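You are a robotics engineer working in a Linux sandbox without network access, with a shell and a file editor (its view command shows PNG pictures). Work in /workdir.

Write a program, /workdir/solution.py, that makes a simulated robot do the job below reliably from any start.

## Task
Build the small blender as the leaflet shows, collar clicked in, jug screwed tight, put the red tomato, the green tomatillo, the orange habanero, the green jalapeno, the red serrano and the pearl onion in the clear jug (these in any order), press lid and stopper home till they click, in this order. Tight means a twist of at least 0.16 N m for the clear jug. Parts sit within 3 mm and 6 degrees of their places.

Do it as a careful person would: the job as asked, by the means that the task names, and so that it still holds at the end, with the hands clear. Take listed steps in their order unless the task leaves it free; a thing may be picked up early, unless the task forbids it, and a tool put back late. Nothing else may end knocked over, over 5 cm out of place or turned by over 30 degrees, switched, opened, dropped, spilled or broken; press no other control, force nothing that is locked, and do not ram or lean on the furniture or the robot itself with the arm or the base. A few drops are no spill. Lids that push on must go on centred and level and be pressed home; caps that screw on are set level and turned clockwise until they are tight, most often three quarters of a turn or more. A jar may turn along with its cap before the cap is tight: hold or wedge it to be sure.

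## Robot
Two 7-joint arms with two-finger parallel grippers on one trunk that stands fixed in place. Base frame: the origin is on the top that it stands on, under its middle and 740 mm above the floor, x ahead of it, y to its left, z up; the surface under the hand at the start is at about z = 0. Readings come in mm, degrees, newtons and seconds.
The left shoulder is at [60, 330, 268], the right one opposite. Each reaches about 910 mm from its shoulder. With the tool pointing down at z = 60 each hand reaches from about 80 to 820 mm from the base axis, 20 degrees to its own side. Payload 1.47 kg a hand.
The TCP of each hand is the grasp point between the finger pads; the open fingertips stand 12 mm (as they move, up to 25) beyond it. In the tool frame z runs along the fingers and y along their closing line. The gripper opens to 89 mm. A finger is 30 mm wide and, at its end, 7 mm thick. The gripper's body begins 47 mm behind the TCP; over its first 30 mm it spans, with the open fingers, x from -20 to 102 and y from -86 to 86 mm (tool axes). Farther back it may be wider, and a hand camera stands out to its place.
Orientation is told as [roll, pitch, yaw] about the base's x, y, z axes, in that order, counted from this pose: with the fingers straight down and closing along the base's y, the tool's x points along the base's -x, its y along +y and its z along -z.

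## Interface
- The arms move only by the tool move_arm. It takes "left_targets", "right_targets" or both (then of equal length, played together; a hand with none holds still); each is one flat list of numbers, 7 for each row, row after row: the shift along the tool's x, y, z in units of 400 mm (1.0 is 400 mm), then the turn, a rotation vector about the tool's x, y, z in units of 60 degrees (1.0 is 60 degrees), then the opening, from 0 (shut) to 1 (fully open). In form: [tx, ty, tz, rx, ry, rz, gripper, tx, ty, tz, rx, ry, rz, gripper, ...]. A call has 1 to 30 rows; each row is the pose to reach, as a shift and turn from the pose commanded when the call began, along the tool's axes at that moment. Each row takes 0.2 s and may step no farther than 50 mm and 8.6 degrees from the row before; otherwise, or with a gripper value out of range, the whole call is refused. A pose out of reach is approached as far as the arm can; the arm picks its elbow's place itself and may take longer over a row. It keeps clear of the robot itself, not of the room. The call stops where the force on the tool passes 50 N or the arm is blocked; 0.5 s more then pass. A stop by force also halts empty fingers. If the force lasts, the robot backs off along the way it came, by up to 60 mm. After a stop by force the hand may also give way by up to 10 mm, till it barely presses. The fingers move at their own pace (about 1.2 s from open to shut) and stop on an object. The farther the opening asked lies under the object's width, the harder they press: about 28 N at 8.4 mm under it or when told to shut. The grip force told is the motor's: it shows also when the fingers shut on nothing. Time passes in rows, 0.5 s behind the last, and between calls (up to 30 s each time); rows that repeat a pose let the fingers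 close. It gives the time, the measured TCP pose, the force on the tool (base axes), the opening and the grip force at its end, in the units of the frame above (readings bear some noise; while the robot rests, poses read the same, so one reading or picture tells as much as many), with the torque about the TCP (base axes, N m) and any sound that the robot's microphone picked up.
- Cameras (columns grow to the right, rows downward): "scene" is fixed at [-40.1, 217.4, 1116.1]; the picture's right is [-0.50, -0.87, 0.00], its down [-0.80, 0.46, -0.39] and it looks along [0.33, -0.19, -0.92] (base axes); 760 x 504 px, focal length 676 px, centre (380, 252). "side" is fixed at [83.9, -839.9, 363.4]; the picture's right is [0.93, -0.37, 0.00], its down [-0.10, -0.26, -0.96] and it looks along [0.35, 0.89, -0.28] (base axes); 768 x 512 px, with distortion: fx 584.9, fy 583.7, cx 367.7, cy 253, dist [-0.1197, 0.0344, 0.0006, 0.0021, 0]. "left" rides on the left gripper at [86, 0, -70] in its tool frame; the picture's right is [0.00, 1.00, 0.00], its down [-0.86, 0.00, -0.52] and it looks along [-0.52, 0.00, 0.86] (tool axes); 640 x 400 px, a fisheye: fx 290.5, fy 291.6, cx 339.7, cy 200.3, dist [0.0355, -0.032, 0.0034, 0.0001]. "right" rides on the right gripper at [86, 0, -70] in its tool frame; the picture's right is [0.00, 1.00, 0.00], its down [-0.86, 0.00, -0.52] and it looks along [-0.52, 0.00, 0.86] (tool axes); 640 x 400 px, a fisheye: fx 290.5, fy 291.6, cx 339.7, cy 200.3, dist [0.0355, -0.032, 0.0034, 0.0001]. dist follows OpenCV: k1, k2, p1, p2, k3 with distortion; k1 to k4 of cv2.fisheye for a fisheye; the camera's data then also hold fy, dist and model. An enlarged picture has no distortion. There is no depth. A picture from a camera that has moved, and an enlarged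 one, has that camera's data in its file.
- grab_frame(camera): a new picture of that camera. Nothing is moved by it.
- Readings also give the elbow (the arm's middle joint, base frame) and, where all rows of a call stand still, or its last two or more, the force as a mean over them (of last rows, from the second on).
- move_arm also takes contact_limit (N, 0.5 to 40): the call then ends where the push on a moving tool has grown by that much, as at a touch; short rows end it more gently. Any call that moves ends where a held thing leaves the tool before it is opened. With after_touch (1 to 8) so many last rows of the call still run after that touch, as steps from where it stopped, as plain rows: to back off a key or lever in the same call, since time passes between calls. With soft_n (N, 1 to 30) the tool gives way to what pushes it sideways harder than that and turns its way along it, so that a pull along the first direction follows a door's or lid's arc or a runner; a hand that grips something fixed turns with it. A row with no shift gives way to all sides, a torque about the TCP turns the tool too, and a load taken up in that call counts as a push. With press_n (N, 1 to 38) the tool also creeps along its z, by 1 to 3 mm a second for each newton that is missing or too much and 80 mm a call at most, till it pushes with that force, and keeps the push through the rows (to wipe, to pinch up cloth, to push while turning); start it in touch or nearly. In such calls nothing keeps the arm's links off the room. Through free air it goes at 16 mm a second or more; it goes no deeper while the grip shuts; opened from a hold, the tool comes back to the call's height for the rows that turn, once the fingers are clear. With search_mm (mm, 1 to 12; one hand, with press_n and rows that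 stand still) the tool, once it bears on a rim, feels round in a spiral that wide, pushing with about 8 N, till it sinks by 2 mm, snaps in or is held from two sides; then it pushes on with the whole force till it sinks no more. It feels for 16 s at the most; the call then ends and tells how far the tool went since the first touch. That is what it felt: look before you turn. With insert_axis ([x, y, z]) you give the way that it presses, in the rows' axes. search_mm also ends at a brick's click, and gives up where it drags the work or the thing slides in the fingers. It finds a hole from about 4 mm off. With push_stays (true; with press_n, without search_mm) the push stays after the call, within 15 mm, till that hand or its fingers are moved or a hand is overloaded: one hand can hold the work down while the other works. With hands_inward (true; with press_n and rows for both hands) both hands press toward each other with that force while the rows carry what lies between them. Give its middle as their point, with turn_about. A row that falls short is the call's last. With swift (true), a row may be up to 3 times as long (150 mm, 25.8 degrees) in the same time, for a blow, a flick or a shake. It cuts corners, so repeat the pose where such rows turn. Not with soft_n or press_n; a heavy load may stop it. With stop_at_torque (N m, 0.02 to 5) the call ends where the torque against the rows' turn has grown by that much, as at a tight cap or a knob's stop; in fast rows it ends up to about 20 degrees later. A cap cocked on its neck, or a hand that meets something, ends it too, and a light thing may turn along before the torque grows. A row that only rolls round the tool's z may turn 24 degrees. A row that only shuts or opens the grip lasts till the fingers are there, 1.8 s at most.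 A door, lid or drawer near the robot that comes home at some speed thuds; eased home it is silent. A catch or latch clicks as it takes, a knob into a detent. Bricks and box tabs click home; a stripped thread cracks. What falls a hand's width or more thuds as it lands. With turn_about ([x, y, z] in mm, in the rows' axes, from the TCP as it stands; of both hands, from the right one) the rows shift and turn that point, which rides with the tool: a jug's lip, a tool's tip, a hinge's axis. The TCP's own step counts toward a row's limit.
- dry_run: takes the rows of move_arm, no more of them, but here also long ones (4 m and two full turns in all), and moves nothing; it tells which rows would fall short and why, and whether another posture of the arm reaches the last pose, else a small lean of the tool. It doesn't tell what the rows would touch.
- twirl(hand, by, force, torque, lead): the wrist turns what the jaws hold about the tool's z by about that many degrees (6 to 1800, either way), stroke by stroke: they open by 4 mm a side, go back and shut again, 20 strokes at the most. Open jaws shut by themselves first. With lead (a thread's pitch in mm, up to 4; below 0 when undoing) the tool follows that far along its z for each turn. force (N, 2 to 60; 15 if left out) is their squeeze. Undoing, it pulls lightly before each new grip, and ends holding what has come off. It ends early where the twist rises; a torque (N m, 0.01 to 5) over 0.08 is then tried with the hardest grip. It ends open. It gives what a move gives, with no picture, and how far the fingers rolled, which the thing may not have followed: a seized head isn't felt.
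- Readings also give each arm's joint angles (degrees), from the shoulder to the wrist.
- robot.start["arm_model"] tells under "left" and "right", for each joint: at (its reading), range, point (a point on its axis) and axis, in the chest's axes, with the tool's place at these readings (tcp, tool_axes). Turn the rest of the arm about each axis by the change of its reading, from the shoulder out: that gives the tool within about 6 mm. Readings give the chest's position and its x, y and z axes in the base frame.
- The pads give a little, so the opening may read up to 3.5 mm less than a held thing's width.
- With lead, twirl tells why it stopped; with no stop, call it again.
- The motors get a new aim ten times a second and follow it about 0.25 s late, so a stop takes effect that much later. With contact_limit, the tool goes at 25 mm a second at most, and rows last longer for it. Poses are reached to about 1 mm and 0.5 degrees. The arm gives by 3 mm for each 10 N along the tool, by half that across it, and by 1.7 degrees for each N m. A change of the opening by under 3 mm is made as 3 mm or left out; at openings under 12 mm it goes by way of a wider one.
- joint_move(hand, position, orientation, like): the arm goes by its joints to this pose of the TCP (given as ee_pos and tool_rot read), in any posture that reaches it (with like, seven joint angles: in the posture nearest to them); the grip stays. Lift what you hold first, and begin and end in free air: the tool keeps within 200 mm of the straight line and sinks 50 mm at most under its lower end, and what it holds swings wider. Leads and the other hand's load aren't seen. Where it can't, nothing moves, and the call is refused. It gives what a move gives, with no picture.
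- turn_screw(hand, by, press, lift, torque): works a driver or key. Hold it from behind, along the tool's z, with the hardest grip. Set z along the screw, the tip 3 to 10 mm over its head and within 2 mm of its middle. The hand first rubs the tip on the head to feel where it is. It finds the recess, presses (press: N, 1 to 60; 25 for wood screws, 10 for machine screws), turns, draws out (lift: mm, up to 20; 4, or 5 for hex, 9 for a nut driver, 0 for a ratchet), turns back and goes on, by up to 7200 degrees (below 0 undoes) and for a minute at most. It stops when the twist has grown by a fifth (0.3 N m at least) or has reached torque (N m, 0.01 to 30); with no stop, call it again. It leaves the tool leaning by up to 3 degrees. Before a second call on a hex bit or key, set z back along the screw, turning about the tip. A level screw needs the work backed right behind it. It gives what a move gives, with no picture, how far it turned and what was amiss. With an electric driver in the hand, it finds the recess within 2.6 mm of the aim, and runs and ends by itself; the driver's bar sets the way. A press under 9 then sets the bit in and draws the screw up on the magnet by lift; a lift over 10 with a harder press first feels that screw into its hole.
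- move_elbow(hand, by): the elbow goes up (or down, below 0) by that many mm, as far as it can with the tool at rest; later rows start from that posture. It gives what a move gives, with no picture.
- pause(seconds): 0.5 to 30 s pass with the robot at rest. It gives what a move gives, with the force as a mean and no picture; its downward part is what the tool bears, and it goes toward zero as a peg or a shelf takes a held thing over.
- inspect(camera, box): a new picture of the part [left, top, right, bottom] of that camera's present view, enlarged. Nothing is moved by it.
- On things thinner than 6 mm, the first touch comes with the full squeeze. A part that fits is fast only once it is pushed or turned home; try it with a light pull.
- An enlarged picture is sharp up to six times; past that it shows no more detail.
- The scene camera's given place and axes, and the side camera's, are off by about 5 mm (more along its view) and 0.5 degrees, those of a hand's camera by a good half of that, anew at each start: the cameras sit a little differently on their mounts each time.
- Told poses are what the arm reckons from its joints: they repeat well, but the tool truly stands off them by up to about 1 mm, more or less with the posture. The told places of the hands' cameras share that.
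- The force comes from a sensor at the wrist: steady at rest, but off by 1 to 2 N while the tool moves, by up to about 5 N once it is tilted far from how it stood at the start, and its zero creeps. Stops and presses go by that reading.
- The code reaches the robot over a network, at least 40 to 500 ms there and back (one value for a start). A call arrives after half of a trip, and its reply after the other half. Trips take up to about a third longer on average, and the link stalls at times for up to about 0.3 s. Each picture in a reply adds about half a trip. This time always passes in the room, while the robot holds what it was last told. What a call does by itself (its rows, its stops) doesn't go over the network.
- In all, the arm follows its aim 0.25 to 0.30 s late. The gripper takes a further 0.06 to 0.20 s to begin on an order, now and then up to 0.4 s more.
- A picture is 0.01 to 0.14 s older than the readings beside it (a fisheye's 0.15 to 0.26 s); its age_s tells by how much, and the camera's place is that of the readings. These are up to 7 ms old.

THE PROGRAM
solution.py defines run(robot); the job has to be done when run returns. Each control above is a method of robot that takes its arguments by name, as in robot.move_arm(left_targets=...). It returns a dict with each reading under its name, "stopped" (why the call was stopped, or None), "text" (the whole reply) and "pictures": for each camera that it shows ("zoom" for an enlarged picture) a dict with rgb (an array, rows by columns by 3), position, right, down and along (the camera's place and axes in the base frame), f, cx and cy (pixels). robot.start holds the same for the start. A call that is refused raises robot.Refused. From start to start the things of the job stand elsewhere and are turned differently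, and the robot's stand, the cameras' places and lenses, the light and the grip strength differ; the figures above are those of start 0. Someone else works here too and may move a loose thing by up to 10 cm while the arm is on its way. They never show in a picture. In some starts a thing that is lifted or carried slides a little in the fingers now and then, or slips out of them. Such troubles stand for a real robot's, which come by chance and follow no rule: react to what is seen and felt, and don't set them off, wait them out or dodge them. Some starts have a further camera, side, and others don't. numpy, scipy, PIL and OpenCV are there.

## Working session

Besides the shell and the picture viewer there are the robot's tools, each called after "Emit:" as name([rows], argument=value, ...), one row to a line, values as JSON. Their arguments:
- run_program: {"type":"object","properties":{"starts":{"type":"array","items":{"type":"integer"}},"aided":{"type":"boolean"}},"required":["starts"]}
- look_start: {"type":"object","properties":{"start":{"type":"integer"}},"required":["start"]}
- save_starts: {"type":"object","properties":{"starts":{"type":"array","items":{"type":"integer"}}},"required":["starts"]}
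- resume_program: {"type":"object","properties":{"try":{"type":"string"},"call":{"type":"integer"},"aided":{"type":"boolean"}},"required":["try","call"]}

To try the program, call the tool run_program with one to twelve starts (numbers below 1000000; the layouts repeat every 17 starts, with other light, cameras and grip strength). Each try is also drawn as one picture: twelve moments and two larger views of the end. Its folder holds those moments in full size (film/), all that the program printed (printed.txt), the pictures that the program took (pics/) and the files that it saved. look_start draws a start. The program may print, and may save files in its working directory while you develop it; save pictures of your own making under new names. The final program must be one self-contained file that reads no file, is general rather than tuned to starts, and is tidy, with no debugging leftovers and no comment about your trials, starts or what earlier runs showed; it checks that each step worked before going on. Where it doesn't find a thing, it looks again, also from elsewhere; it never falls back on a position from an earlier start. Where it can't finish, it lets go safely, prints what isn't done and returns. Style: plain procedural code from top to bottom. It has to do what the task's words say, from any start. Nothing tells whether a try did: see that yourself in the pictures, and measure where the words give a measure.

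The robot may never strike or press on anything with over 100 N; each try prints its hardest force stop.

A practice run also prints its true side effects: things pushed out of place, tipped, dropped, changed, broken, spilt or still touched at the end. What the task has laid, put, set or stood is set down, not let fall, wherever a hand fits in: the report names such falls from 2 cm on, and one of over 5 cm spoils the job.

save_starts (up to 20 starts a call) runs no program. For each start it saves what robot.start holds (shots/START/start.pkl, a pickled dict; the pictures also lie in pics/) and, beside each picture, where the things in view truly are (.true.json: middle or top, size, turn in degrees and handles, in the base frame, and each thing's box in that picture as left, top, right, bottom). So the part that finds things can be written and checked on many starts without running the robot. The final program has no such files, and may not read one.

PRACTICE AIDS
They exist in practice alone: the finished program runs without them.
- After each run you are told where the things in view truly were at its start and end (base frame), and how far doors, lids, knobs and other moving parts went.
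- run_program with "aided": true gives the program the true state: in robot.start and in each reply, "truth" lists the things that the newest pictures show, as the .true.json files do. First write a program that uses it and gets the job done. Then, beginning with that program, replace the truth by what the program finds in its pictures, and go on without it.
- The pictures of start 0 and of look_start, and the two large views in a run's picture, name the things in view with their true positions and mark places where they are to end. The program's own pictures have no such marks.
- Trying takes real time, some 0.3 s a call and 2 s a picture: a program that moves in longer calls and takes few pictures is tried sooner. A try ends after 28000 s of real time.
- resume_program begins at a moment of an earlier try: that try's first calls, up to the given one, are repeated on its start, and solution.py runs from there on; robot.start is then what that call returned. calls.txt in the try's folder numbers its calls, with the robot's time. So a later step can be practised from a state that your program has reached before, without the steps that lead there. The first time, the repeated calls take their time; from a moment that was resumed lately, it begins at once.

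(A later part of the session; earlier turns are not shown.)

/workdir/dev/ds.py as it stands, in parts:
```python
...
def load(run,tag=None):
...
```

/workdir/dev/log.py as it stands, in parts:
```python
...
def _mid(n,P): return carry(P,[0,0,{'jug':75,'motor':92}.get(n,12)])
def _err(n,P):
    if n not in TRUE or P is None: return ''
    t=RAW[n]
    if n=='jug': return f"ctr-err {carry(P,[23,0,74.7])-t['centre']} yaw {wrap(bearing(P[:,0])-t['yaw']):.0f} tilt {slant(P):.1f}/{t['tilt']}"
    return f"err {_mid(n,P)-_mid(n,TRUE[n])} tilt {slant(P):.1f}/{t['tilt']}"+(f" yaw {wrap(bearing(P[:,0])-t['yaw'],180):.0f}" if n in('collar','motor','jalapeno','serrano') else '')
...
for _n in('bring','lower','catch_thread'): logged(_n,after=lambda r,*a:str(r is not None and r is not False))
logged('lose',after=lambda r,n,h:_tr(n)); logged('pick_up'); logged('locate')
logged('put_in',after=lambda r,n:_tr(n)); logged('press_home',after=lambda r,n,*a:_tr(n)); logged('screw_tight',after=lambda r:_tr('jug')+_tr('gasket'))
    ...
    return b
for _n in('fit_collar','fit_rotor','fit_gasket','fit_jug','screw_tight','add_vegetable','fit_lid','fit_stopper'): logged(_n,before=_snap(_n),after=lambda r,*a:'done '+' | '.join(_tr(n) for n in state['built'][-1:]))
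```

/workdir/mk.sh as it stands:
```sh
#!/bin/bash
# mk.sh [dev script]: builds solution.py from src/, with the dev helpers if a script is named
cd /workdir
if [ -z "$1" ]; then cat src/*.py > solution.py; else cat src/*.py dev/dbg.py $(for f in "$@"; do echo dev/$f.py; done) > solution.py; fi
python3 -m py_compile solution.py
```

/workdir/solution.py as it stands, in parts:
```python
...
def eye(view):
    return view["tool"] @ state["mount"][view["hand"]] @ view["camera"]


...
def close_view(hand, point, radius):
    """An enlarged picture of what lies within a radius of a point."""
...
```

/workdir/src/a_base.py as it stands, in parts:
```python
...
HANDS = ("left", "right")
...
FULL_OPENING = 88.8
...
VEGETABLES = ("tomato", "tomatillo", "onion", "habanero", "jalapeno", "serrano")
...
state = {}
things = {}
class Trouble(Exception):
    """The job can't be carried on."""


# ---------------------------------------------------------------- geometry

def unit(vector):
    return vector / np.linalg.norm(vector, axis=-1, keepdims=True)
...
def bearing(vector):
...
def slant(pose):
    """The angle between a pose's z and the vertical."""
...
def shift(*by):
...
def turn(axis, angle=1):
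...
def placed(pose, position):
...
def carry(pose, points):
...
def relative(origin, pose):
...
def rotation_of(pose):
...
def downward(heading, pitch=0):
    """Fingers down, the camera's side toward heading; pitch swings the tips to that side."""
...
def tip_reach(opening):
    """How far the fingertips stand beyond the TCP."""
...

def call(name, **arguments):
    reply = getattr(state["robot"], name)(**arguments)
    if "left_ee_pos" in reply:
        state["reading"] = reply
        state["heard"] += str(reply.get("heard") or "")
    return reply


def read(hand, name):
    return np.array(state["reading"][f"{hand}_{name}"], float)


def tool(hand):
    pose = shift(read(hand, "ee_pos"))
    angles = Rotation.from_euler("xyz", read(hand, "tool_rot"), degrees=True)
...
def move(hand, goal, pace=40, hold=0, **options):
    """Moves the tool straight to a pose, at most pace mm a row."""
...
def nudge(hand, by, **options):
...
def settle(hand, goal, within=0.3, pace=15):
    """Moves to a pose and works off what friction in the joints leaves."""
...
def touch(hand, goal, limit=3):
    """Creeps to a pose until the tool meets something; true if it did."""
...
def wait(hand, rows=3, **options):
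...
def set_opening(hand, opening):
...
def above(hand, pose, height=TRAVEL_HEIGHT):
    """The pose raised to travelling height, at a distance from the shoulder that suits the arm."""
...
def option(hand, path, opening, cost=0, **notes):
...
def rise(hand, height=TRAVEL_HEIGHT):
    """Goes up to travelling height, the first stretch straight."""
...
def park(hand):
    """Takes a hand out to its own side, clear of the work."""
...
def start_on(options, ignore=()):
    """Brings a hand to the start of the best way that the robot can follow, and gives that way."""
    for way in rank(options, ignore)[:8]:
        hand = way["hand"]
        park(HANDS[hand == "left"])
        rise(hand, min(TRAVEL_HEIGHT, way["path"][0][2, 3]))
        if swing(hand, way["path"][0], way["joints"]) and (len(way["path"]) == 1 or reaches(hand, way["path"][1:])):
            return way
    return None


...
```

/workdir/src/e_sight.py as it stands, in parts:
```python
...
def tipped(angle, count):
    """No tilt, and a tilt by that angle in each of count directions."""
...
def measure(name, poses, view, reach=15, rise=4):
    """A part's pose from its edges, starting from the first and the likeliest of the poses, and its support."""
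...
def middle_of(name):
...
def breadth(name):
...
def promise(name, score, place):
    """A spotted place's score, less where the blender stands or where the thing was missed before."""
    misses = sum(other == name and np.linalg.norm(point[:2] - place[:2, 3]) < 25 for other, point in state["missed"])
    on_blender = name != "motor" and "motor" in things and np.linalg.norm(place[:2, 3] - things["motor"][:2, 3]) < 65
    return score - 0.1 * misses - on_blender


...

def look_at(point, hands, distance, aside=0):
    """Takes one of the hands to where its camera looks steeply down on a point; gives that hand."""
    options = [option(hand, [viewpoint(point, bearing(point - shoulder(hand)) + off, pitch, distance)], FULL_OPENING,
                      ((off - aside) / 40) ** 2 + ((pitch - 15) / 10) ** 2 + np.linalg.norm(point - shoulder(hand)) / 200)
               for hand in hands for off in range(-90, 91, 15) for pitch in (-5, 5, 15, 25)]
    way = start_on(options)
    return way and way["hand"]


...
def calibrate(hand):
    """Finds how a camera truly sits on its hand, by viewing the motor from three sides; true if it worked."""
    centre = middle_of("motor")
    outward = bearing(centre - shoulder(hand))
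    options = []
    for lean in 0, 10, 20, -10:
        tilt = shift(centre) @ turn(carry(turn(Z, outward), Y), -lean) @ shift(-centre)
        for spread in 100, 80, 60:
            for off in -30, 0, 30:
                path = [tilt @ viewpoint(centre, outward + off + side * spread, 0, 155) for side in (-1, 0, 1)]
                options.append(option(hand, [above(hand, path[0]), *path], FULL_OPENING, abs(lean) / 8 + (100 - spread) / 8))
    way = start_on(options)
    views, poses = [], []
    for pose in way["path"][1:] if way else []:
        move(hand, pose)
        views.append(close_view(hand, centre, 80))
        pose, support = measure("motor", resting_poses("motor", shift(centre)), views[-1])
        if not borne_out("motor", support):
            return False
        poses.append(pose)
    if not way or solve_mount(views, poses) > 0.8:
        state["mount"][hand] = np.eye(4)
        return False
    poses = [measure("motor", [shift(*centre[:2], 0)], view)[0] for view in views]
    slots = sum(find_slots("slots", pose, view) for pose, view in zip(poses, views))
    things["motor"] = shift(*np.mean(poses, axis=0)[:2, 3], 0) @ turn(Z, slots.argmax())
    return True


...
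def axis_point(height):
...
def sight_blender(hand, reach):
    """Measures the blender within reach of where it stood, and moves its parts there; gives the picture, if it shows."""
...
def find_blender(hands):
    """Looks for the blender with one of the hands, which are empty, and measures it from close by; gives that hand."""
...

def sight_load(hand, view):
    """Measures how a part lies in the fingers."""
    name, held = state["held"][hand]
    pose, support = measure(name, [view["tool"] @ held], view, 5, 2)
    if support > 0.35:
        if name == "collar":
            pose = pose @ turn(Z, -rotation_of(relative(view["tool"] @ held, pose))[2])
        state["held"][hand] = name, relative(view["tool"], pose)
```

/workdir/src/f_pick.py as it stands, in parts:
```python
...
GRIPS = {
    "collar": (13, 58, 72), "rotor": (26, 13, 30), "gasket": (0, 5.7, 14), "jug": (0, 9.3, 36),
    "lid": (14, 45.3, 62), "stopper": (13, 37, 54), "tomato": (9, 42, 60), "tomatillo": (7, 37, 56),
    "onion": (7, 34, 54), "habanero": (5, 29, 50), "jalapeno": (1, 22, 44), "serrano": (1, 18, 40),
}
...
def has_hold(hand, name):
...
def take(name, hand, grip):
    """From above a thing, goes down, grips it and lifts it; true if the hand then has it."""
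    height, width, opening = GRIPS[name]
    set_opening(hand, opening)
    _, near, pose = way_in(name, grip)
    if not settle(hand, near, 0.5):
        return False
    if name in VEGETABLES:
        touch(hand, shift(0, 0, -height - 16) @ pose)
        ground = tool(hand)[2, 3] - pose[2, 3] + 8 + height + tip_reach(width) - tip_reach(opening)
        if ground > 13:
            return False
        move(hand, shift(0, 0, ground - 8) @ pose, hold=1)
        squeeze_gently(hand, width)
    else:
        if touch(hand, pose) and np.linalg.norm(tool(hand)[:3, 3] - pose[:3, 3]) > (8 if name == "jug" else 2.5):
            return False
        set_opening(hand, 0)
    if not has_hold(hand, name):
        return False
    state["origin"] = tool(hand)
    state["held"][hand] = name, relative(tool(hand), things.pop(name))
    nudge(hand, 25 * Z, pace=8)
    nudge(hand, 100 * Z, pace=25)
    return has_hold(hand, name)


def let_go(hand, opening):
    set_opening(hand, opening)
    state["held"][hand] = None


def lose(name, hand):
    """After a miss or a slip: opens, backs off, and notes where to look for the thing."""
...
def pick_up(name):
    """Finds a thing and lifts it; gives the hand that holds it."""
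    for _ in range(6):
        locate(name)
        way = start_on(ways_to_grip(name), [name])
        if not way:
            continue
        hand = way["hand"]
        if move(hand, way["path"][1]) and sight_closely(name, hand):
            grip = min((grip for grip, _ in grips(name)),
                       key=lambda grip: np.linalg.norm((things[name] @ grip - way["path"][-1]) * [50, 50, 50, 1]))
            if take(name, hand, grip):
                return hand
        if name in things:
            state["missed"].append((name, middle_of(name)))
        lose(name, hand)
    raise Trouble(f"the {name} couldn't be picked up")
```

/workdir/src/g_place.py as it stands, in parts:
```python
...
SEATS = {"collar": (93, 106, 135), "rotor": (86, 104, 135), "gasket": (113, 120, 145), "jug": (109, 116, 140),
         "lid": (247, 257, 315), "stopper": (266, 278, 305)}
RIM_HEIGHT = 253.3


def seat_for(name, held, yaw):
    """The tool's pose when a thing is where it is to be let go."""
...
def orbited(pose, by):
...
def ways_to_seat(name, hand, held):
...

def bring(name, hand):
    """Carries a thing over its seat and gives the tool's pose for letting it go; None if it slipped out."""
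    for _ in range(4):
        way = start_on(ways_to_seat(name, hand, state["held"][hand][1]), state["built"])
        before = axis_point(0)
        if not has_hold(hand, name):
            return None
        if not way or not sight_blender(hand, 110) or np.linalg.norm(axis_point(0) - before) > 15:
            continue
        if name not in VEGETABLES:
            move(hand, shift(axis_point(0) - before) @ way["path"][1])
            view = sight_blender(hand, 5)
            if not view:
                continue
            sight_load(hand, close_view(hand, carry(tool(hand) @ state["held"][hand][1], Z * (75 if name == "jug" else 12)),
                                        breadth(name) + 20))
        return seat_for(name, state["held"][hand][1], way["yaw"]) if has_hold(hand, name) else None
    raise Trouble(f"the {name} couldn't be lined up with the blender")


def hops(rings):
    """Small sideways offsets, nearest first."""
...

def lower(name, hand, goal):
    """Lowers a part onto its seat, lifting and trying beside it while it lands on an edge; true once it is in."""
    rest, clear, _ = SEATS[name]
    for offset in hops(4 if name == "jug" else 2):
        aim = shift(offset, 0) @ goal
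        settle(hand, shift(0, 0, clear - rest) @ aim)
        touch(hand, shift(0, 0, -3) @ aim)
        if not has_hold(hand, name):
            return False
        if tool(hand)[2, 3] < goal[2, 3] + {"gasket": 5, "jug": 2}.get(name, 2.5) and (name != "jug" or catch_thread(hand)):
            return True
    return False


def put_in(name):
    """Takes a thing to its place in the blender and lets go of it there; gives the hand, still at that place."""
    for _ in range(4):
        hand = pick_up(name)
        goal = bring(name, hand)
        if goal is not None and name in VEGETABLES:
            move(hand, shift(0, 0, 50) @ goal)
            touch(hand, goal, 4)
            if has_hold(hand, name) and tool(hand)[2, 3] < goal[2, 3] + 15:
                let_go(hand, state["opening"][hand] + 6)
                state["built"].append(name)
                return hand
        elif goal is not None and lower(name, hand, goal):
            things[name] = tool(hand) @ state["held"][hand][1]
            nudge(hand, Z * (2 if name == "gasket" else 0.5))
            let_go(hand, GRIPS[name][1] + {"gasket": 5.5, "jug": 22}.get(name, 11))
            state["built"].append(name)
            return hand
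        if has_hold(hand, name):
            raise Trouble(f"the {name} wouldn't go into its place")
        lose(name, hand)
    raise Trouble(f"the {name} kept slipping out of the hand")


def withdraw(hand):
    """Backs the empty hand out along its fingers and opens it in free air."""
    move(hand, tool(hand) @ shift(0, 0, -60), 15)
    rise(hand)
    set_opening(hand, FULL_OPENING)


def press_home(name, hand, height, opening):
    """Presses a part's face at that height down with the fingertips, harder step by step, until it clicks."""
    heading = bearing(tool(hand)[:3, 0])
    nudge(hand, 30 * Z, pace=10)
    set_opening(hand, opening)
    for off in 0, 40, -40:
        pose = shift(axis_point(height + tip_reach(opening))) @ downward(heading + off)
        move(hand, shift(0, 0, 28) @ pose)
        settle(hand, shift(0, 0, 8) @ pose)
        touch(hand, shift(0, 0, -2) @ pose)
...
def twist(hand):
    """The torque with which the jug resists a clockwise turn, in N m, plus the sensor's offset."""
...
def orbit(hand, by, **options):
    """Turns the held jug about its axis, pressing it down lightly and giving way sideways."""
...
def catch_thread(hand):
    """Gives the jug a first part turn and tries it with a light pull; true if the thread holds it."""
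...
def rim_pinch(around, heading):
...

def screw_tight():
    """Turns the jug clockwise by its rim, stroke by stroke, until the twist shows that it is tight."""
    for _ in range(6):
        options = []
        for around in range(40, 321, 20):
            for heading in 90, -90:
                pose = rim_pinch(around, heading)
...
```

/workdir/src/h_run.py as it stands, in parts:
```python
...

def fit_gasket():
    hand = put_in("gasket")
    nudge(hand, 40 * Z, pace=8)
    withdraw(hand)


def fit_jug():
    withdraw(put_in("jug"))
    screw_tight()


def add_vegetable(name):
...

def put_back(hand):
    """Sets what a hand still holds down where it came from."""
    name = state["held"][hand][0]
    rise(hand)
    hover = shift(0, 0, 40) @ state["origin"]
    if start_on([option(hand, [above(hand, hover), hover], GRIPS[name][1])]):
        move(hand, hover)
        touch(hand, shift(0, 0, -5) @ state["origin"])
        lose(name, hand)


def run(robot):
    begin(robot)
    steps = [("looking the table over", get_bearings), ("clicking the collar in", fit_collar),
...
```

```bash
cd /workdir && cat > dev/ed.py <<'E'
def sub(path, old, new):
    s=open('/workdir/src/'+path).read()
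    assert s.count(old)==1, (path, s.count(old), old)
    open('/workdir/src/'+path,'w').write(s.replace(old,new))
def func(path, name, new):
    """replace top-level function by new text"""
    import re
    s=open('/workdir/src/'+path).read()
    a=s.index('\ndef '+name+'(')+1
    m=re.search(r'\n\n\n',s[a:]); b=a+m.start()+1 if m else len(s)
    new=new.strip('\n')
    open('/workdir/src/'+path,'w').write(s[:a]+(new+'\n'+s[b:] if new else s[b+2:]))
E
python3 - <<'E'
exec(open('/workdir/dev/ed.py').read())
sub('a_base.py','''    """The job can't be carried on."""
''','''    """The job can't be carried on."""


class Slipped(Exception):
    """A hand has lost what it held."""
''')
func('a_base.py','call','''
def call(name, **arguments):
    reply = getattr(state["robot"], name)(**arguments)
    if "left_ee_pos" in reply:
        state["reading"] = reply
        state["heard"] += str(reply.get("heard") or "")
        if any(load and not has_hold(hand, load[0]) for hand, load in state["held"].items()):
            raise Slipped
    return reply


def other(hand):
    return HANDS[hand == "left"]
''')
sub('a_base.py','park(HANDS[hand == "left"])','park(other(hand))')
sub('e_sight.py','''    way = start_on(options)
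    views, poses = [], []''','''    way = start_on(options)
    views, poses, mount = [], [], state["mount"][hand]''')
sub('e_sight.py','''        state["mount"][hand] = np.eye(4)
        return False''','''        state["mount"][hand] = mount
        return False''')
sub('e_sight.py','''    misses = sum(other == name and np.linalg.norm(point[:2] - place[:2, 3]) < 25 for other, point in state["missed"])''','''    misses = sum(thing == name and np.linalg.norm(point[:2] - place[:2, 3]) < 25 for thing, point in state["missed"])''')
sub('f_pick.py','''    nudge(hand, 100 * Z, pace=25)
    return has_hold(hand, name)''','''    nudge(hand, 100 * Z, pace=25)
    return True''')
func('f_pick.py','let_go','''
def let_go(hand, opening):
    state["held"][hand] = None
    set_opening(hand, opening)
''')
func('f_pick.py','lose','''
def back_off(name, hand):
    """Lets go of a thing, or of nothing after a miss, and takes the hand up."""
    let_go(hand, GRIPS[name][2])
    withdraw(hand)


def withdraw(hand):
    """Backs the empty hand out along its fingers and opens it in free air."""
    move(hand, tool(hand) @ shift(0, 0, -60), 15)
    rise(hand)
    set_opening(hand, FULL_OPENING)
''')
sub('f_pick.py','''        if name in things:
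            state["missed"].append((name, middle_of(name)))
        lose(name, hand)''','''        state["missed"].append((name, middle_of(name)))
        back_off(name, hand)''')
func('g_place.py','withdraw','')
func('g_place.py','bring','''
def bring(name, hand):
    """Carries a thing over its seat and gives the tool's pose for letting it go; None if the blender isn't there."""
    way = start_on(ways_to_seat(name, hand, state["held"][hand][1]), state["built"])
    before = axis_point(0)
    if not way or not sight_blender(hand, 110) or np.linalg.norm(axis_point(0) - before) > 5:
        return None
    if not move(hand, way["path"][1]) or not sight_blender(hand, 5):
        return None
    if name not in VEGETABLES:
        sight_load(hand)
    return seat_for(name, state["held"][hand][1], way["yaw"])
''')
func('e_sight.py','sight_load','''
def sight_load(hand):
    """Measures how a part lies in the fingers."""
    name, held = state["held"][hand]
    view = close_view(hand, carry(tool(hand) @ held, Z * (75 if name == "jug" else 12)), breadth(name) + 20)
    pose, support = measure(name, [view["tool"] @ held], view, 5, 2)
    if support > 0.35:
        if name == "collar":
            pose = pose @ turn(Z, -rotation_of(relative(view["tool"] @ held, pose))[2])
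        state["held"][hand] = name, relative(view["tool"], pose)
''')
func('g_place.py','lower','''
def lower(name, hand, goal):
    """Lowers a thing into its place, lifting and trying beside it while a part lands on an edge; true once it is in."""
    if name in VEGETABLES:
        move(hand, shift(0, 0, 60) @ goal)
        touch(hand, goal, 4)
        return tool(hand)[2, 3] < goal[2, 3] + 15
    rest, clear, _ = SEATS[name]
    for offset in hops(3 if name == "jug" else 2):
        aim = shift(offset, 0) @ goal
        settle(hand, shift(0, 0, clear - rest) @ aim)
        touch(hand, shift(0, 0, -3) @ aim)
        if tool(hand)[2, 3] < goal[2, 3] + {"gasket": 5, "jug": 2}.get(name, 2.5) and (name != "jug" or catch_thread(hand)):
            return True
    return False


def release(name, hand):
    """Lets go of a thing that is in its place."""
    if name in VEGETABLES:
        let_go(hand, state["opening"][hand] + 6)
    else:
        yaw = bearing((tool(hand) @ state["held"][hand][1])[:3, 0])
        things[name] = shift(axis_point(SEATS[name][0] - 1)) @ turn(Z, yaw)
        nudge(hand, Z * (2 if name == "gasket" else 0.5))
        let_go(hand, GRIPS[name][1] + {"gasket": 5.5, "jug": 22}.get(name, 11))
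    state["built"].append(name)
''')
func('g_place.py','put_in','''
def put_in(name):
    """Takes a thing to its place in the blender and lets go of it there; gives the hand, still at that place."""
    for _ in range(5):
        try:
            hand = pick_up(name)
            for _ in range(4):
                goal = bring(name, hand)
                if goal is not None and lower(name, hand, goal):
                    release(name, hand)
                    return hand
                find_blender([other(hand)])
            raise Trouble(f"the {name} wouldn't go into its place")
        except Slipped:
            hand = next(hand for hand in HANDS if state["held"][hand])
            fall = (tool(hand) @ state["held"][hand][1])[:2, 3]
            if name in VEGETABLES and np.linalg.norm(fall - axis_point(0)[:2]) < 25:
                release(name, hand)
                return hand
            state["leads"][name] = [np.array([*place, 20]) for place in (fall, state["origin"][:2, 3])]
            back_off(name, hand)
    raise Trouble(f"the {name} kept slipping out of the hand")


def gasket_lies_flat(hand):
    """Looks into the collar; false if the gasket hangs on its rim."""
    for aside in 0, 50, -50:
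        view = look_at(axis_point(100), [hand], 170, aside, 0) and sight_blender(hand, 8)
        if view:
            hanging = [shift(axis_point(106)) @ tilt @ shift(0, 0, -2) for tilt in tipped(12, 8)[1:]]
            pose, support = measure("gasket", [shift(axis_point(99)), *hanging], view, 1.5, 1.5)
            if support > 0.3:
                return slant(pose) < 7 and pose[2, 3] < 102.5
        else:
            find_blender([hand])
    raise Trouble("the gasket doesn't show in the collar")


def coax_gasket(hand):
    """Closes the fingers just over the collar's rim, in two directions, so that the gasket slips off it."""
    seat = shift(axis_point(113 + tip_reach(47)))
    ways = [option(hand, [shift(0, 0, 60) @ seat @ downward(heading), seat @ downward(heading), seat @ downward(heading + 90)], 62)
            for heading in range(-180, 180, 15)]
    way = start_on(ways, state["built"])
    for pose in way["path"][1:] if way else []:
        set_opening(hand, 62)
        move(hand, shift(0, 0, 20) @ pose)
        settle(hand, pose)
        set_opening(hand, 47)
        set_opening(hand, 62)
        nudge(hand, 20 * Z)
    withdraw(hand)
''')
sub('e_sight.py','def look_at(point, hands, distance, aside=0):','def look_at(point, hands, distance, aside=0, lean=15):')
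sub('e_sight.py','((pitch - 15) / 10) ** 2','((pitch - lean) / 10) ** 2')
func('g_place.py','screw_tight','''
def stroke(hand):
    """Pinches the jug's wall and turns it clockwise as far as the arm goes or until it is tight; gives the last twist."""
    wait(hand)
    offset, turned, torque = twist(hand), 0, 0
    if 3 < set_opening(hand, 0) < 9:
        for _ in range(24):
            by = orbit(hand, -4 if torque > 0.1 else -20, stop_at_torque=0.12)
            things["jug"] = shift(0, 0, max(by / 55, 104 - things["jug"][2, 3])) @ orbited(things["jug"], by)
            turned, torque = turned - by, twist(hand) - offset
            if torque > TIGHT or turned > (125 if torque < 0.1 else 170):
                break
    return torque


def screw_tight():
    """Turns the jug clockwise by its rim, stroke by stroke, until the twist shows that it is tight."""
    for _ in range(7):
        options = []
        for around in range(40, 321, 20):
            for heading in 90, -90:
                pose = rim_pinch(around, heading)
                path = [shift(0, 0, 70) @ pose, *(orbited(pose, -by) for by in range(0, 141, 35))]
                options += [option(hand, [above(hand, path[0]), *path], 30, pinch=(around, heading)) for hand in HANDS]
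        way = start_on(options, state["built"])
        hand, before = way and way["hand"], axis_point(0)
        if not (way and sight_blender(hand, 110) and np.linalg.norm(axis_point(0) - before) < 10
                and move(hand, way["path"][1]) and sight_blender(hand, 8)):
            find_blender(HANDS)
            continue
        set_opening(hand, 30)
        settle(hand, shift(0, 0, 25) @ rim_pinch(*way["pinch"]), 0.6)
        torque = 0 if touch(hand, rim_pinch(*way["pinch"])) else stroke(hand)
        set_opening(hand, 30)
        withdraw(hand)
        if torque > TIGHT:
            things["jug"][2, 3] = 104
            return
    raise Trouble("the jug didn't come tight")
''')
sub('g_place.py','RIM_HEIGHT = 253.3\n','RIM_HEIGHT = 254\nTIGHT = 0.26\n')
func('h_run.py','fit_gasket','''
def fit_gasket():
    hand = put_in("gasket")
    nudge(hand, 40 * Z, pace=8)
    withdraw(hand)
    for _ in range(4):
        if gasket_lies_flat(hand):
            return
        coax_gasket(hand)
    raise Trouble("the gasket wouldn't lie flat")
''')
func('h_run.py','put_back','''
def put_back(hand):
    """Sets what a hand still holds down where it came from."""
    name = state["held"][hand][0]
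    hover = shift(0, 0, 40) @ state["origin"]
    try:
        if start_on([option(hand, [above(hand, hover), hover], GRIPS[name][1])]):
            move(hand, hover)
        touch(hand, placed(tool(hand), [*tool(hand)[:2, 3], state["origin"][2, 3] - 5]))
    except Slipped:
        print(f"The {name} slipped out of the hand.")
    back_off(name, hand)
''')
E
sed -i "s/logged('lose',after=lambda r,n,h:_tr(n))/logged('back_off',before=lambda n,h:log('BACKOFF',T(),n,tool(h)[:3,3],read(h,'grip_width'),read(h,'grasp_force'),_tr(n))); logged('find_blender',after=lambda r,*a:str(r)); logged('gasket_lies_flat',after=lambda r,*a:f'{r} '+_tr('gasket')); logged('coax_gasket',after=lambda r,*a:_tr('gasket')); logged('stroke',after=lambda r,*a:f'{r:.3f}')/" dev/log.py
sed -i "s/^def _err(n,P):/def _err(n,P):\n    n={'blender':'motor'}.get(n,n)/" dev/log.py
./mk.sh log && python3 -m pyflakes solution.py 2>/dev/null | head; grep -n "lose(" solution.py
```

```text
(no output)
```

Emit:
run_program(starts=[1,4,6,9], aided=true)

```text
start 1: the program ran to its end; ended at 977 s after 721 calls; force stops 0; side effects: none; picture: runs/036_start1/film.png
truly, at the start (base frame, mm): teal motor unit middle [402.0, -176.0, 52.0], turned 10.0 degrees; steel rotor middle [468.0, 58.0, 27.0], turned 179.0 degrees; red gasket middle [295.0, 72.0, 18.0], turned -89.0 degrees; black jug collar middle [203.0, 32.0, 10.0], turned -56.0 degrees; clear jug middle [456.0, 194.0, 44.0], turned -78.0 degrees; red tomato middle [264.0, -424.0, 26.0], turned 103.0 degrees; mini jug top [494.0, 225.0, 50.0], turned -78.0 degrees; green tomatillo middle [232.0, -488.0, 23.0], turned 103.0 degrees; orange habanero middle [326.0, -455.0, 23.0], turned 103.0 degrees; green jalapeno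 middle [399.0, -491.0, 16.0], turned 161.0 degrees; red serrano middle [368.0, -555.0, 14.0], turned 142.0 degrees; pearl onion middle [295.0, -519.0, 24.0], turned 63.0 degrees; teal jug lid middle [214.0, -603.0, 22.0], turned -117.0 degrees; black lid stopper middle [339.0, -644.0, 20.0], turned -117.0 degrees; blender leaflet middle [630.0, -158.0, 133.0], turned -90.0 degrees; yellow prep board middle [376.0, 88.0, 10.0], turned -89.0 degrees
truly, at the end (base frame, mm): teal motor unit middle [402.0, -176.0, 52.0], turned 10.0 degrees; steel rotor middle [468.0, 58.0, 27.0], turned 179.0 degrees; red gasket middle [295.0, 72.0, 18.0], turned -89.0 degrees; black jug collar middle [171.0, 73.0, 10.0], turned -62.0 degrees; clear jug middle [456.0, 194.0, 44.0], turned -78.0 degrees; red tomato middle [264.0, -424.0, 26.0], turned 103.0 degrees; mini jug top [494.0, 225.0, 50.0], turned -78.0 degrees; green tomatillo middle [232.0, -488.0, 23.0], turned 103.0 degrees; orange habanero middle [326.0, -455.0, 23.0], turned 103.0 degrees; green jalapeno middle [399.0, -491.0, 16.0], turned 161.0 degrees; red serrano middle [368.0, -555.0, 14.0], turned 142.0 degrees; pearl onion middle [295.0, -519.0, 24.0], turned 63.0 degrees; teal jug lid middle [214.0, -603.0, 22.0], turned -117.0 degrees; black lid stopper middle [339.0, -644.0, 20.0], turned -117.0 degrees; grey prep board middle [302.0, -563.0, 4.0], turned -117.0 degrees; striped tortilla cloth middle [330.0, 358.0, 18.0], its own corners [[436.0, 322.0, 4.0], [384.0, 402.0, 7.0], [282.0, 331.0, 8.0], [367.0, 354.0, 22.0]], 19% lying open
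Stopped because the collar wouldn't go into its place. Not done: clicking the collar in, setting the rotor in, laying the gasket in, screwing the jug on, putting the tomato in, putting the tomatillo in, putting the onion in, putting the habanero in, putting the jalapeno in, putting the serrano in, pressing the lid home, pressing the stopper home.

start 4: the program ran to its end; ended at 452 s after 314 calls; force stops 0; side effects: none; picture: runs/036_start4/film.png
truly, at the start (base frame, mm): teal motor unit middle [324.0, 84.0, 52.0], turned -179.0 degrees; steel rotor middle [437.0, 295.0, 27.0], turned -40.0 degrees; red gasket middle [288.0, 330.0, 18.0], turned -90.0 degrees; black jug collar middle [318.0, 247.0, 18.0], turned -109.0 degrees; clear jug middle [431.0, 444.0, 44.0], turned 2.0 degrees; red tomato middle [476.0, -370.0, 26.0], turned -17.0 degrees; mini jug top [408.0, 487.0, 50.0], turned 2.0 degrees; green tomatillo middle [437.0, -309.0, 23.0], turned -17.0 degrees; orange habanero middle [418.0, -408.0, 23.0], turned -17.0 degrees; green jalapeno middle [351.0, -452.0, 16.0], turned 41.0 degrees; red serrano middle [311.0, -393.0, 14.0], turned 22.0 degrees; pearl onion middle [379.0, -349.0, 24.0], turned -57.0 degrees; teal jug lid middle [347.0, -236.0, 22.0], turned 123.0 degrees; black lid stopper middle [248.0, -324.0, 20.0], turned 123.0 degrees; yellow prep board middle [370.0, 345.0, 10.0], turned -90.0 degrees; blender leaflet middle [628.0, 102.0, 133.0], turned -91.0 degrees
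truly, at the end (base frame, mm): teal motor unit middle [324.0, 84.0, 52.0], turned -179.0 degrees; steel rotor middle [323.0, 81.0, 105.0], turned -55.0 degrees; red gasket middle [324.0, 82.0, 107.0], turned -122.0 degrees; black jug collar middle [324.0, 80.0, 102.0], turned -180.0 degrees; clear jug middle [431.0, 444.0, 45.0], turned 2.0 degrees; red tomato middle [476.0, -370.0, 26.0], turned -17.0 degrees; mini jug top [408.0, 487.0, 51.0], turned 2.0 degrees; green tomatillo middle [437.0, -309.0, 23.0], turned -17.0 degrees; orange habanero middle [418.0, -408.0, 23.0], turned -17.0 degrees; green jalapeno middle [351.0, -452.0, 16.0], turned 41.0 degrees; red serrano middle [311.0, -393.0, 14.0], turned 22.0 degrees; pearl onion middle [379.0, -349.0, 24.0], turned -57.0 degrees; teal jug lid middle [347.0, -236.0, 22.0], turned 123.0 degrees; black lid stopper middle [248.0, -324.0, 20.0], turned 123.0 degrees; striped tortilla cloth middle [330.0, 608.0, 18.0], its own corners [[436.0, 572.0, 4.0], [384.0, 652.0, 7.0], [282.0, 581.0, 8.0], [367.0, 604.0, 22.0]], 19% lying open; yellow prep board middle [370.0, 345.0, 10.0], turned -90.0 degrees
truly, parts that move: window handle turns from 0 (shut) to 90 (open) degrees: 0 at the start, 0 to 0 on the way, 0 at the end
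Stopped because the gasket wouldn't lie flat. Not done: laying the gasket in, screwing the jug on, putting the tomato in, putting the tomatillo in, putting the onion in, putting the habanero in, putting the jalapeno in, putting the serrano in, pressing the lid home, pressing the stopper home.

start 6: the program ran to its end; ended at 462 s after 303 calls; force stops 0; side effects: none; picture: runs/036_start6/film.png
truly, at the start (base frame, mm): teal motor unit middle [389.0, -196.0, 52.0], turned -80.0 degrees; steel rotor middle [326.0, 60.0, 27.0], turned -49.0 degrees; red gasket middle [288.0, 145.0, 18.0], turned -93.0 degrees; black jug collar middle [460.0, 57.0, 18.0], turned -27.0 degrees; clear jug middle [389.0, 247.0, 44.0], turned 145.0 degrees; red tomato middle [517.0, -432.0, 26.0], turned 36.0 degrees; mini jug top [382.0, 199.0, 50.0], turned 145.0 degrees; green tomatillo middle [445.0, -428.0, 23.0], turned 36.0 degrees; orange habanero middle [513.0, -502.0, 23.0], turned 36.0 degrees; green jalapeno middle [509.0, -582.0, 16.0], turned 94.0 degrees; red serrano middle [437.0, -579.0, 14.0], turned 75.0 degrees; pearl onion middle [442.0, -498.0, 24.0], turned -4.0 degrees; teal jug lid middle [333.0, -457.0, 22.0], turned 176.0 degrees; black lid stopper middle [344.0, -588.0, 20.0], turned 176.0 degrees; grey prep board middle [404.0, -521.0, 4.0], turned 176.0 degrees; blender leaflet middle [629.0, -124.0, 133.0], turned -89.0 degrees
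truly, at the end (base frame, mm): teal motor unit middle [389.0, -196.0, 52.0], turned -80.0 degrees; steel rotor middle [392.0, -195.0, 105.0], turned -124.0 degrees; red gasket middle [393.0, -194.0, 103.0], turned -126.0 degrees; black jug collar middle [393.0, -196.0, 102.0], turned -79.0 degrees; clear jug middle [390.0, 251.0, 44.0], turned 143.0 degrees; red tomato middle [517.0, -432.0, 26.0], turned 36.0 degrees; mini jug top [381.0, 203.0, 51.0], turned 143.0 degrees; green tomatillo middle [445.0, -428.0, 23.0], turned 36.0 degrees; orange habanero middle [513.0, -502.0, 23.0], turned 36.0 degrees; green jalapeno middle [509.0, -582.0, 16.0], turned 94.0 degrees; red serrano middle [437.0, -579.0, 14.0], turned 75.0 degrees; pearl onion middle [442.0, -498.0, 24.0], turned -4.0 degrees; teal jug lid middle [333.0, -457.0, 22.0], turned 176.0 degrees; black lid stopper middle [344.0, -588.0, 20.0], turned 176.0 degrees; striped tortilla cloth middle [330.0, 408.0, 18.0], its own corners [[436.0, 372.0, 4.0], [385.0, 452.0, 7.0], [282.0, 381.0, 8.0], [368.0, 404.0, 22.0]], 19% lying open; grey prep board middle [404.0, -521.0, 4.0], turned 176.0 degrees
truly, parts that move: window handle turns from 0 (shut) to 90 (open) degrees: 0 at the start, 0 to 0 on the way, 0 at the end
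Stopped because the jug wouldn't go into its place. Not done: screwing the jug on, putting the tomato in, putting the tomatillo in, putting the onion in, putting the habanero in, putting the jalapeno in, putting the serrano in, pressing the lid home, pressing the stopper home.

start 9: the program ran to its end; ended at 438 s after 317 calls; force stops 0; side effects: none; picture: runs/036_start9/film.png
truly, at the start (base frame, mm): teal motor unit middle [302.0, -227.0, 52.0], turned -120.0 degrees; steel rotor middle [401.0, 39.0, 27.0], turned -14.0 degrees; red gasket middle [273.0, 50.0, 18.0], turned -88.0 degrees; black jug collar middle [275.0, -27.0, 18.0], turned -88.0 degrees; clear jug middle [352.0, 157.0, 44.0], turned -1.0 degrees; red tomato middle [426.0, -612.0, 26.0], turned 0.0 degrees; mini jug top [331.0, 201.0, 50.0], turned -1.0 degrees; green tomatillo middle [371.0, -565.0, 23.0], turned 0.0 degrees; orange habanero middle [382.0, -665.0, 23.0], turned 0.0 degrees; green jalapeno middle [331.0, -727.0, 16.0], turned 58.0 degrees; red serrano middle [275.0, -683.0, 14.0], turned 39.0 degrees; pearl onion middle [327.0, -620.0, 24.0], turned -40.0 degrees; teal jug lid middle [263.0, -522.0, 22.0], turned 140.0 degrees; black lid stopper middle [195.0, -635.0, 20.0], turned 140.0 degrees; yellow prep board middle [355.0, 67.0, 10.0], turned -88.0 degrees; blender leaflet middle [605.0, -240.0, 133.0], turned -91.0 degrees
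truly, at the end (base frame, mm): teal motor unit middle [302.0, -227.0, 52.0], turned -120.0 degrees; steel rotor middle [306.0, -228.0, 105.0], turned -59.0 degrees; red gasket middle [304.0, -229.0, 107.0], turned -135.0 degrees; black jug collar middle [305.0, -229.0, 102.0], turned -120.0 degrees; clear jug middle [352.0, 157.0, 45.0], turned -1.0 degrees; red tomato middle [426.0, -612.0, 26.0], turned 0.0 degrees; mini jug top [332.0, 201.0, 51.0], turned -1.0 degrees; green tomatillo middle [371.0, -565.0, 23.0], turned 0.0 degrees; orange habanero middle [382.0, -665.0, 23.0], turned 0.0 degrees; green jalapeno middle [331.0, -727.0, 16.0], turned 58.0 degrees; red serrano middle [275.0, -683.0, 14.0], turned 39.0 degrees; pearl onion middle [327.0, -620.0, 24.0], turned -40.0 degrees; teal jug lid middle [263.0, -522.0, 22.0], turned 140.0 degrees; black lid stopper middle [195.0, -635.0, 20.0], turned 140.0 degrees; grey prep board middle [282.0, -617.0, 4.0], turned 140.0 degrees; striped tortilla cloth middle [330.0, 308.0, 18.0], its own corners [[436.0, 272.0, 4.0], [384.0, 352.0, 7.0], [282.0, 281.0, 8.0], [367.0, 304.0, 22.0]], 19% lying open
truly, parts that move: window handle turns from 0 (shut) to 90 (open) degrees: 0 at the start, 0 to 0 on the way, 0 at the end
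Stopped because the gasket wouldn't lie flat. Not done: laying the gasket in, screwing the jug on, putting the tomato in, putting the tomatillo in, putting the onion in, putting the habanero in, putting the jalapeno in, putting the serrano in, pressing the lid home, pressing the stopper home.
```

```bash
cd /workdir && cut -c1-200 runs/036_start1/log.txt | grep -v "measure motor\|reaches" | head -48; echo; grep -n "gasket" runs/036_start4/log.txt | cut -c1-170 | tail -16; echo; tail -22 runs/036_start6/log.txt | cut -c1-170
```

```text
    37 survey : coll:7,371 gask:1,498 haba:1,356 jala:3 jug:5,825 lid:2 moto:0,369 onio:1,392 roto:1,515 serr:1,161 stop:131,627 toma:4 toma:0,170
    58   start_on : left total 5.1 {} z-axis [ 0. -0. -1.] x-axis [0.91 0.41 0.  ]
    73   solve_mount : 0.12
    73 calibrate left: True err [ 0.49 -0.16  0.  ] tilt 0.0/0 yaw 0
    88   start_on : right total 3.3 {} z-axis [ 0.  0. -1.] x-axis [-0.25  0.97  0.  ]
   102   solve_mount : 0.09
   102 calibrate right: True err [0.   0.13 0.  ] tilt 0.0/0 yaw 1
   113     measure jug: #14 sup 0.67 ctr-err [ 2.34 -0.24  1.7 ] yaw 0 tilt 84.5/85
   118           measure collar: #15 sup 0.80 err [ 0.08 -0.38  0.42] tilt 0.6/0 yaw -1
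   128       start_on : right total 0.2 {} z-axis [-0.01 -0.01 -1.  ] x-axis [-0.54  0.84  0.  ]
   133         measure collar: #16 sup 0.89 err [-0.21  0.13  0.11] tilt 0.5/0 yaw -1
   143         touch right: False short [-0.78  0.55  0.29] F [ 0.1 -0.3  0.1] 
   145       take collar right: False w=0.0 f=22.7 TRUE collar [172.0, 72.0, 10.0] yaw -57.0 tilt 0 z [0.0, 20.0]
BACKOFF 144.9 collar [201.6  32.7  34.6] 0.0 22.7 TRUE collar [172.0, 72.0, 10.0] yaw -57.0 tilt 0 z [0.0, 20.0]
   161           measure collar: #17 sup 0.85 err [-0.65  0.05 -0.58] tilt 0.1/0 yaw 1
   171       start_on : right total 0.1 {} z-axis [ 0.  0. -1.] x-axis [-0.56  0.83 -0.  ]
   175         measure collar: #18 sup 0.87 err [-0.46  0.14 -0.07] tilt 0.5/0 yaw -16
   185         touch right: False short [ 0.04 -0.67  0.17] F [-0.1 -0.2 -0.3] 
   191       take collar right: True w=57.6 f=27.0 TRUE collar [172.0, 72.0, 135.0] yaw -57.0 tilt 0 z [125.0, 145.0]
   196       start_on : right total 0.0 {'yaw': 180} z-axis [ 0.01 -0.   -1.  ] x-axis [0.98 0.19 0.01]
   197         measure blender: #19 sup 0.85 err [-0.05 -1.27 -0.45] tilt 0.0/0 yaw 1
   197         measure blender: #19 sup 0.85 err [-0.05 -1.27 -0.45] tilt 0.0/0 yaw 1
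   201         measure blender: #20 sup 0.84 err [ 0.03 -0.08  0.13] tilt 0.1/0 yaw 1
   203         measure collar: #21 sup 0.84 err [-0.17  0.42  0.3 ] tilt 0.3/1 yaw -16
   203     bring collar right: True
   212       touch right: True short [ 0.13  0.43 13.2 ] F [ 0.1 -0.3 -0.1] TRUE collar [402.0, -173.0, 113.0] yaw -153.0 tilt 0 z [103.0, 123.0]
   221       touch right: True short [ 0.23  0.43 13.3 ] F [ 0.3 -0.2  0.2] TRUE collar [403.0, -173.0, 113.0] yaw -153.0 tilt 0 z [103.0, 123.0]
   230       touch right: True short [ 0.78 -0.55 13.1 ] F [-0.3 -0.4  0.6] TRUE collar [403.0, -173.0, 113.0] yaw -154.0 tilt 0 z [103.0, 123.0]
   238       touch right: True short [ 0.28  0.45 12.8 ] F [-0.1 -0.5 -0.1] TRUE collar [401.0, -172.0, 113.0] yaw -153.0 tilt 0 z [103.0, 123.0]
   247       touch right: True short [-0.47  0.03 12.7 ] F [-0.1 -0.6  0.4] TRUE collar [401.0, -173.0, 113.0] yaw -153.0 tilt 0 z [103.0, 123.0]
   256       touch right: True short [ 0.28  0.01 12.7 ] F [-0.1 -0.4  0. ] TRUE collar [402.0, -174.0, 113.0] yaw -154.0 tilt 0 z [103.0, 123.0]
   264       touch right: True short [-0.02  0.91 12.5 ] F [ 0.  -0.7  0.6] TRUE collar [402.0, -173.0, 113.0] yaw -154.0 tilt 0 z [103.0, 123.0]
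   273       touch right: True short [-0.67  0.33 12.4 ] F [-0.2 -0.6  0.3] TRUE collar [403.0, -173.0, 113.0] yaw -155.0 tilt 0 z [103.0, 123.0]
   282       touch right: True short [ 0.17 -0.63 12.1 ] F [-0.3 -0.7  0.4] TRUE collar [403.0, -173.0, 113.0] yaw -155.0 tilt 0 z [103.0, 123.0]
   290       touch right: True short [-0.23 -0.08 11.9 ] F [-0.3 -0.8  0.7] TRUE collar [402.0, -172.0, 113.0] yaw -156.0 tilt 0 z [103.0, 123.0]
   299       touch right: True short [ 0.28  0.32 11.9 ] F [ 0.  -0.5  0.3] TRUE collar [401.0, -171.0, 113.0] yaw -156.0 tilt 0 z [103.0, 123.0]
   303       touch right: True short [ 0.38  0.37 11.8 ] F [-0.1 -0.5  0.4] TRUE collar [400.0, -172.0, 113.0] yaw -156.0 tilt 0 z [103.0, 123.0]
   312       touch right: True short [ 0.23  0.23 11.7 ] F [ 0.2 -0.7  0.6] TRUE collar [400.0, -173.0, 113.0] yaw -156.0 tilt 0 z [103.0, 123.0]
   320       touch right: True short [ 0.28 -0.21 11.7 ] F [-0.1 -0.8  0.5] TRUE collar [400.0, -174.0, 113.0] yaw -156.0 tilt 0 z [103.0, 123.0]
   329       touch right: True short [ 0.28  0.34 11.5 ] F [-0.1 -0.8  0.3] TRUE collar [401.0, -175.0, 113.0] yaw -156.0 tilt 0 z [103.0, 123.0]
   337       touch right: True short [ 0.07  0.04 11.6 ] F [ 0.3 -0.5  0.5] TRUE collar [402.0, -175.0, 113.0] yaw -156.0 tilt 0 z [103.0, 123.0]
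   345       touch right: True short [ 0.57  0.69 11.6 ] F [-0.2 -0.6  0.6] TRUE collar [404.0, -174.0, 113.0] yaw -156.0 tilt 0 z [103.0, 123.0]
   345     lower collar right: False
   354         measure blender: #22 sup 0.85 err [ 0.38 -0.28 -0.37] tilt 0.0/0 yaw 1
   354         measure blender: #22 sup 0.85 err [ 0.39 -0.28 -0.37] tilt 0.0/0 yaw 1
   364         start_on : left total 5.1 {} z-axis [ 0. -0. -1.] x-axis [0.91 0.41 0.  ]
   378         solve_mount : 0.05
   378       calibrate left: True err [ 0.36 -0.07  0.  ] tilt 0.0/0 yaw 1

70:   277     bring gasket right: True
71:   286       touch right: True short [-0.11  0.39  3.78] F [-0.2 -0.4  1.4] TRUE gasket [324.0, 81.0, 115.0] yaw -122.0 tilt 1 z [113.0, 117.0]
72:   286     lower gasket right: True
73:   288   put_in gasket: TRUE gasket [324.0, 82.0, 107.0] yaw -122.0 tilt 12 z [99.0, 115.0]
76:   300     measure gasket: #30 sup 0.67 err [ 1.2  -2.12 -0.9 ] tilt 11.7/12
77:   300   gasket_lies_flat right: False TRUE gasket [324.0, 82.0, 107.0] yaw -122.0 tilt 12 z [99.0, 115.0]
79:   331   coax_gasket right: TRUE gasket [324.0, 82.0, 107.0] yaw -122.0 tilt 12 z [99.0, 115.0]
82:   334     measure gasket: #31 sup 0.67 err [ 1.4  -2.28 -0.76] tilt 11.6/12
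83:   334   gasket_lies_flat right: False TRUE gasket [324.0, 82.0, 107.0] yaw -122.0 tilt 12 z [99.0, 115.0]
85:   370   coax_gasket right: TRUE gasket [324.0, 82.0, 107.0] yaw -122.0 tilt 12 z [99.0, 115.0]
88:   374     measure gasket: #32 sup 0.66 err [ 1.53 -1.95 -0.94] tilt 11.7/12
89:   374   gasket_lies_flat right: False TRUE gasket [324.0, 82.0, 107.0] yaw -122.0 tilt 12 z [99.0, 115.0]
91:   410   coax_gasket right: TRUE gasket [324.0, 82.0, 107.0] yaw -122.0 tilt 12 z [99.0, 115.0]
94:   413     measure gasket: #33 sup 0.66 err [ 1.3  -2.07 -0.81] tilt 11.6/12
95:   413   gasket_lies_flat right: False TRUE gasket [324.0, 82.0, 107.0] yaw -122.0 tilt 12 z [99.0, 115.0]
97:   450   coax_gasket right: TRUE gasket [324.0, 82.0, 107.0] yaw -122.0 tilt 12 z [99.0, 115.0]

   391     find_blender : right
   399       start_on : left total 1.4 {'yaw': 345} z-axis [ 0.05 -0.71 -0.7 ] x-axis [-0.11 -0.7   0.7 ]
   401         measure blender: #39 sup 0.14 err [ 5.73  5.86 -0.01] tilt 0.0/0 yaw 1
   401         measure blender: #39 sup 0.18 err [-59.85  44.66   0.04] tilt 0.0/0 yaw 1
   401     bring jug left: False
   409         measure blender: #40 sup 0.84 err [ 0.74  1.71 -0.34] tilt 0.2/0 yaw 1
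   409         measure blender: #40 sup 0.84 err [ 0.74  1.71 -0.34] tilt 0.2/0 yaw 1
   414         measure blender: #41 sup 0.88 err [ 0.97 -0.   -0.08] tilt 0.3/0 yaw 1
   414         measure blender: #41 sup 0.88 err [ 0.97 -0.   -0.08] tilt 0.3/0 yaw 1
   414     find_blender : right
   423       start_on : left total 1.5 {'yaw': 345} z-axis [ 0.05 -0.71 -0.7 ] x-axis [-0.11 -0.7   0.7 ]
   424         measure blender: #42 sup 0.16 err [7.74 3.43 0.04] tilt 0.0/0 yaw 1
   424         measure blender: #42 sup 0.18 err [-59.9   45.45   0.05] tilt 0.0/0 yaw 1
   424     bring jug left: False
   432         measure blender: #43 sup 0.84 err [ 0.47  1.96 -0.28] tilt 0.2/0 yaw 1
   432         measure blender: #43 sup 0.84 err [ 0.47  1.96 -0.29] tilt 0.2/0 yaw 1
   435         measure blender: #44 sup 0.88 err [ 1.04 -0.08  0.09] tilt 0.2/0 yaw 1
   435         measure blender: #44 sup 0.88 err [ 1.04 -0.08  0.09] tilt 0.2/0 yaw 1
   435     find_blender : right
   443 start_on : left total 0.3 {} z-axis [ 0.02 -0.79 -0.61] x-axis [ 0.87  0.31 -0.38]
   451 touch left: True short [-0.3 -0.3  6.7] F [-1.3  0.4 -0.1] TRUE jug [389.0, 250.0, 45.0] yaw 142.0 tilt 85 z [-43.0, 133.0]
BACKOFF 451.3 jug [468.3 275.8  99.2] 9.3 27.7 TRUE jug [389.0, 250.0, 45.0] yaw 142.0 tilt 85 z [-43.0, 133.0]
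```

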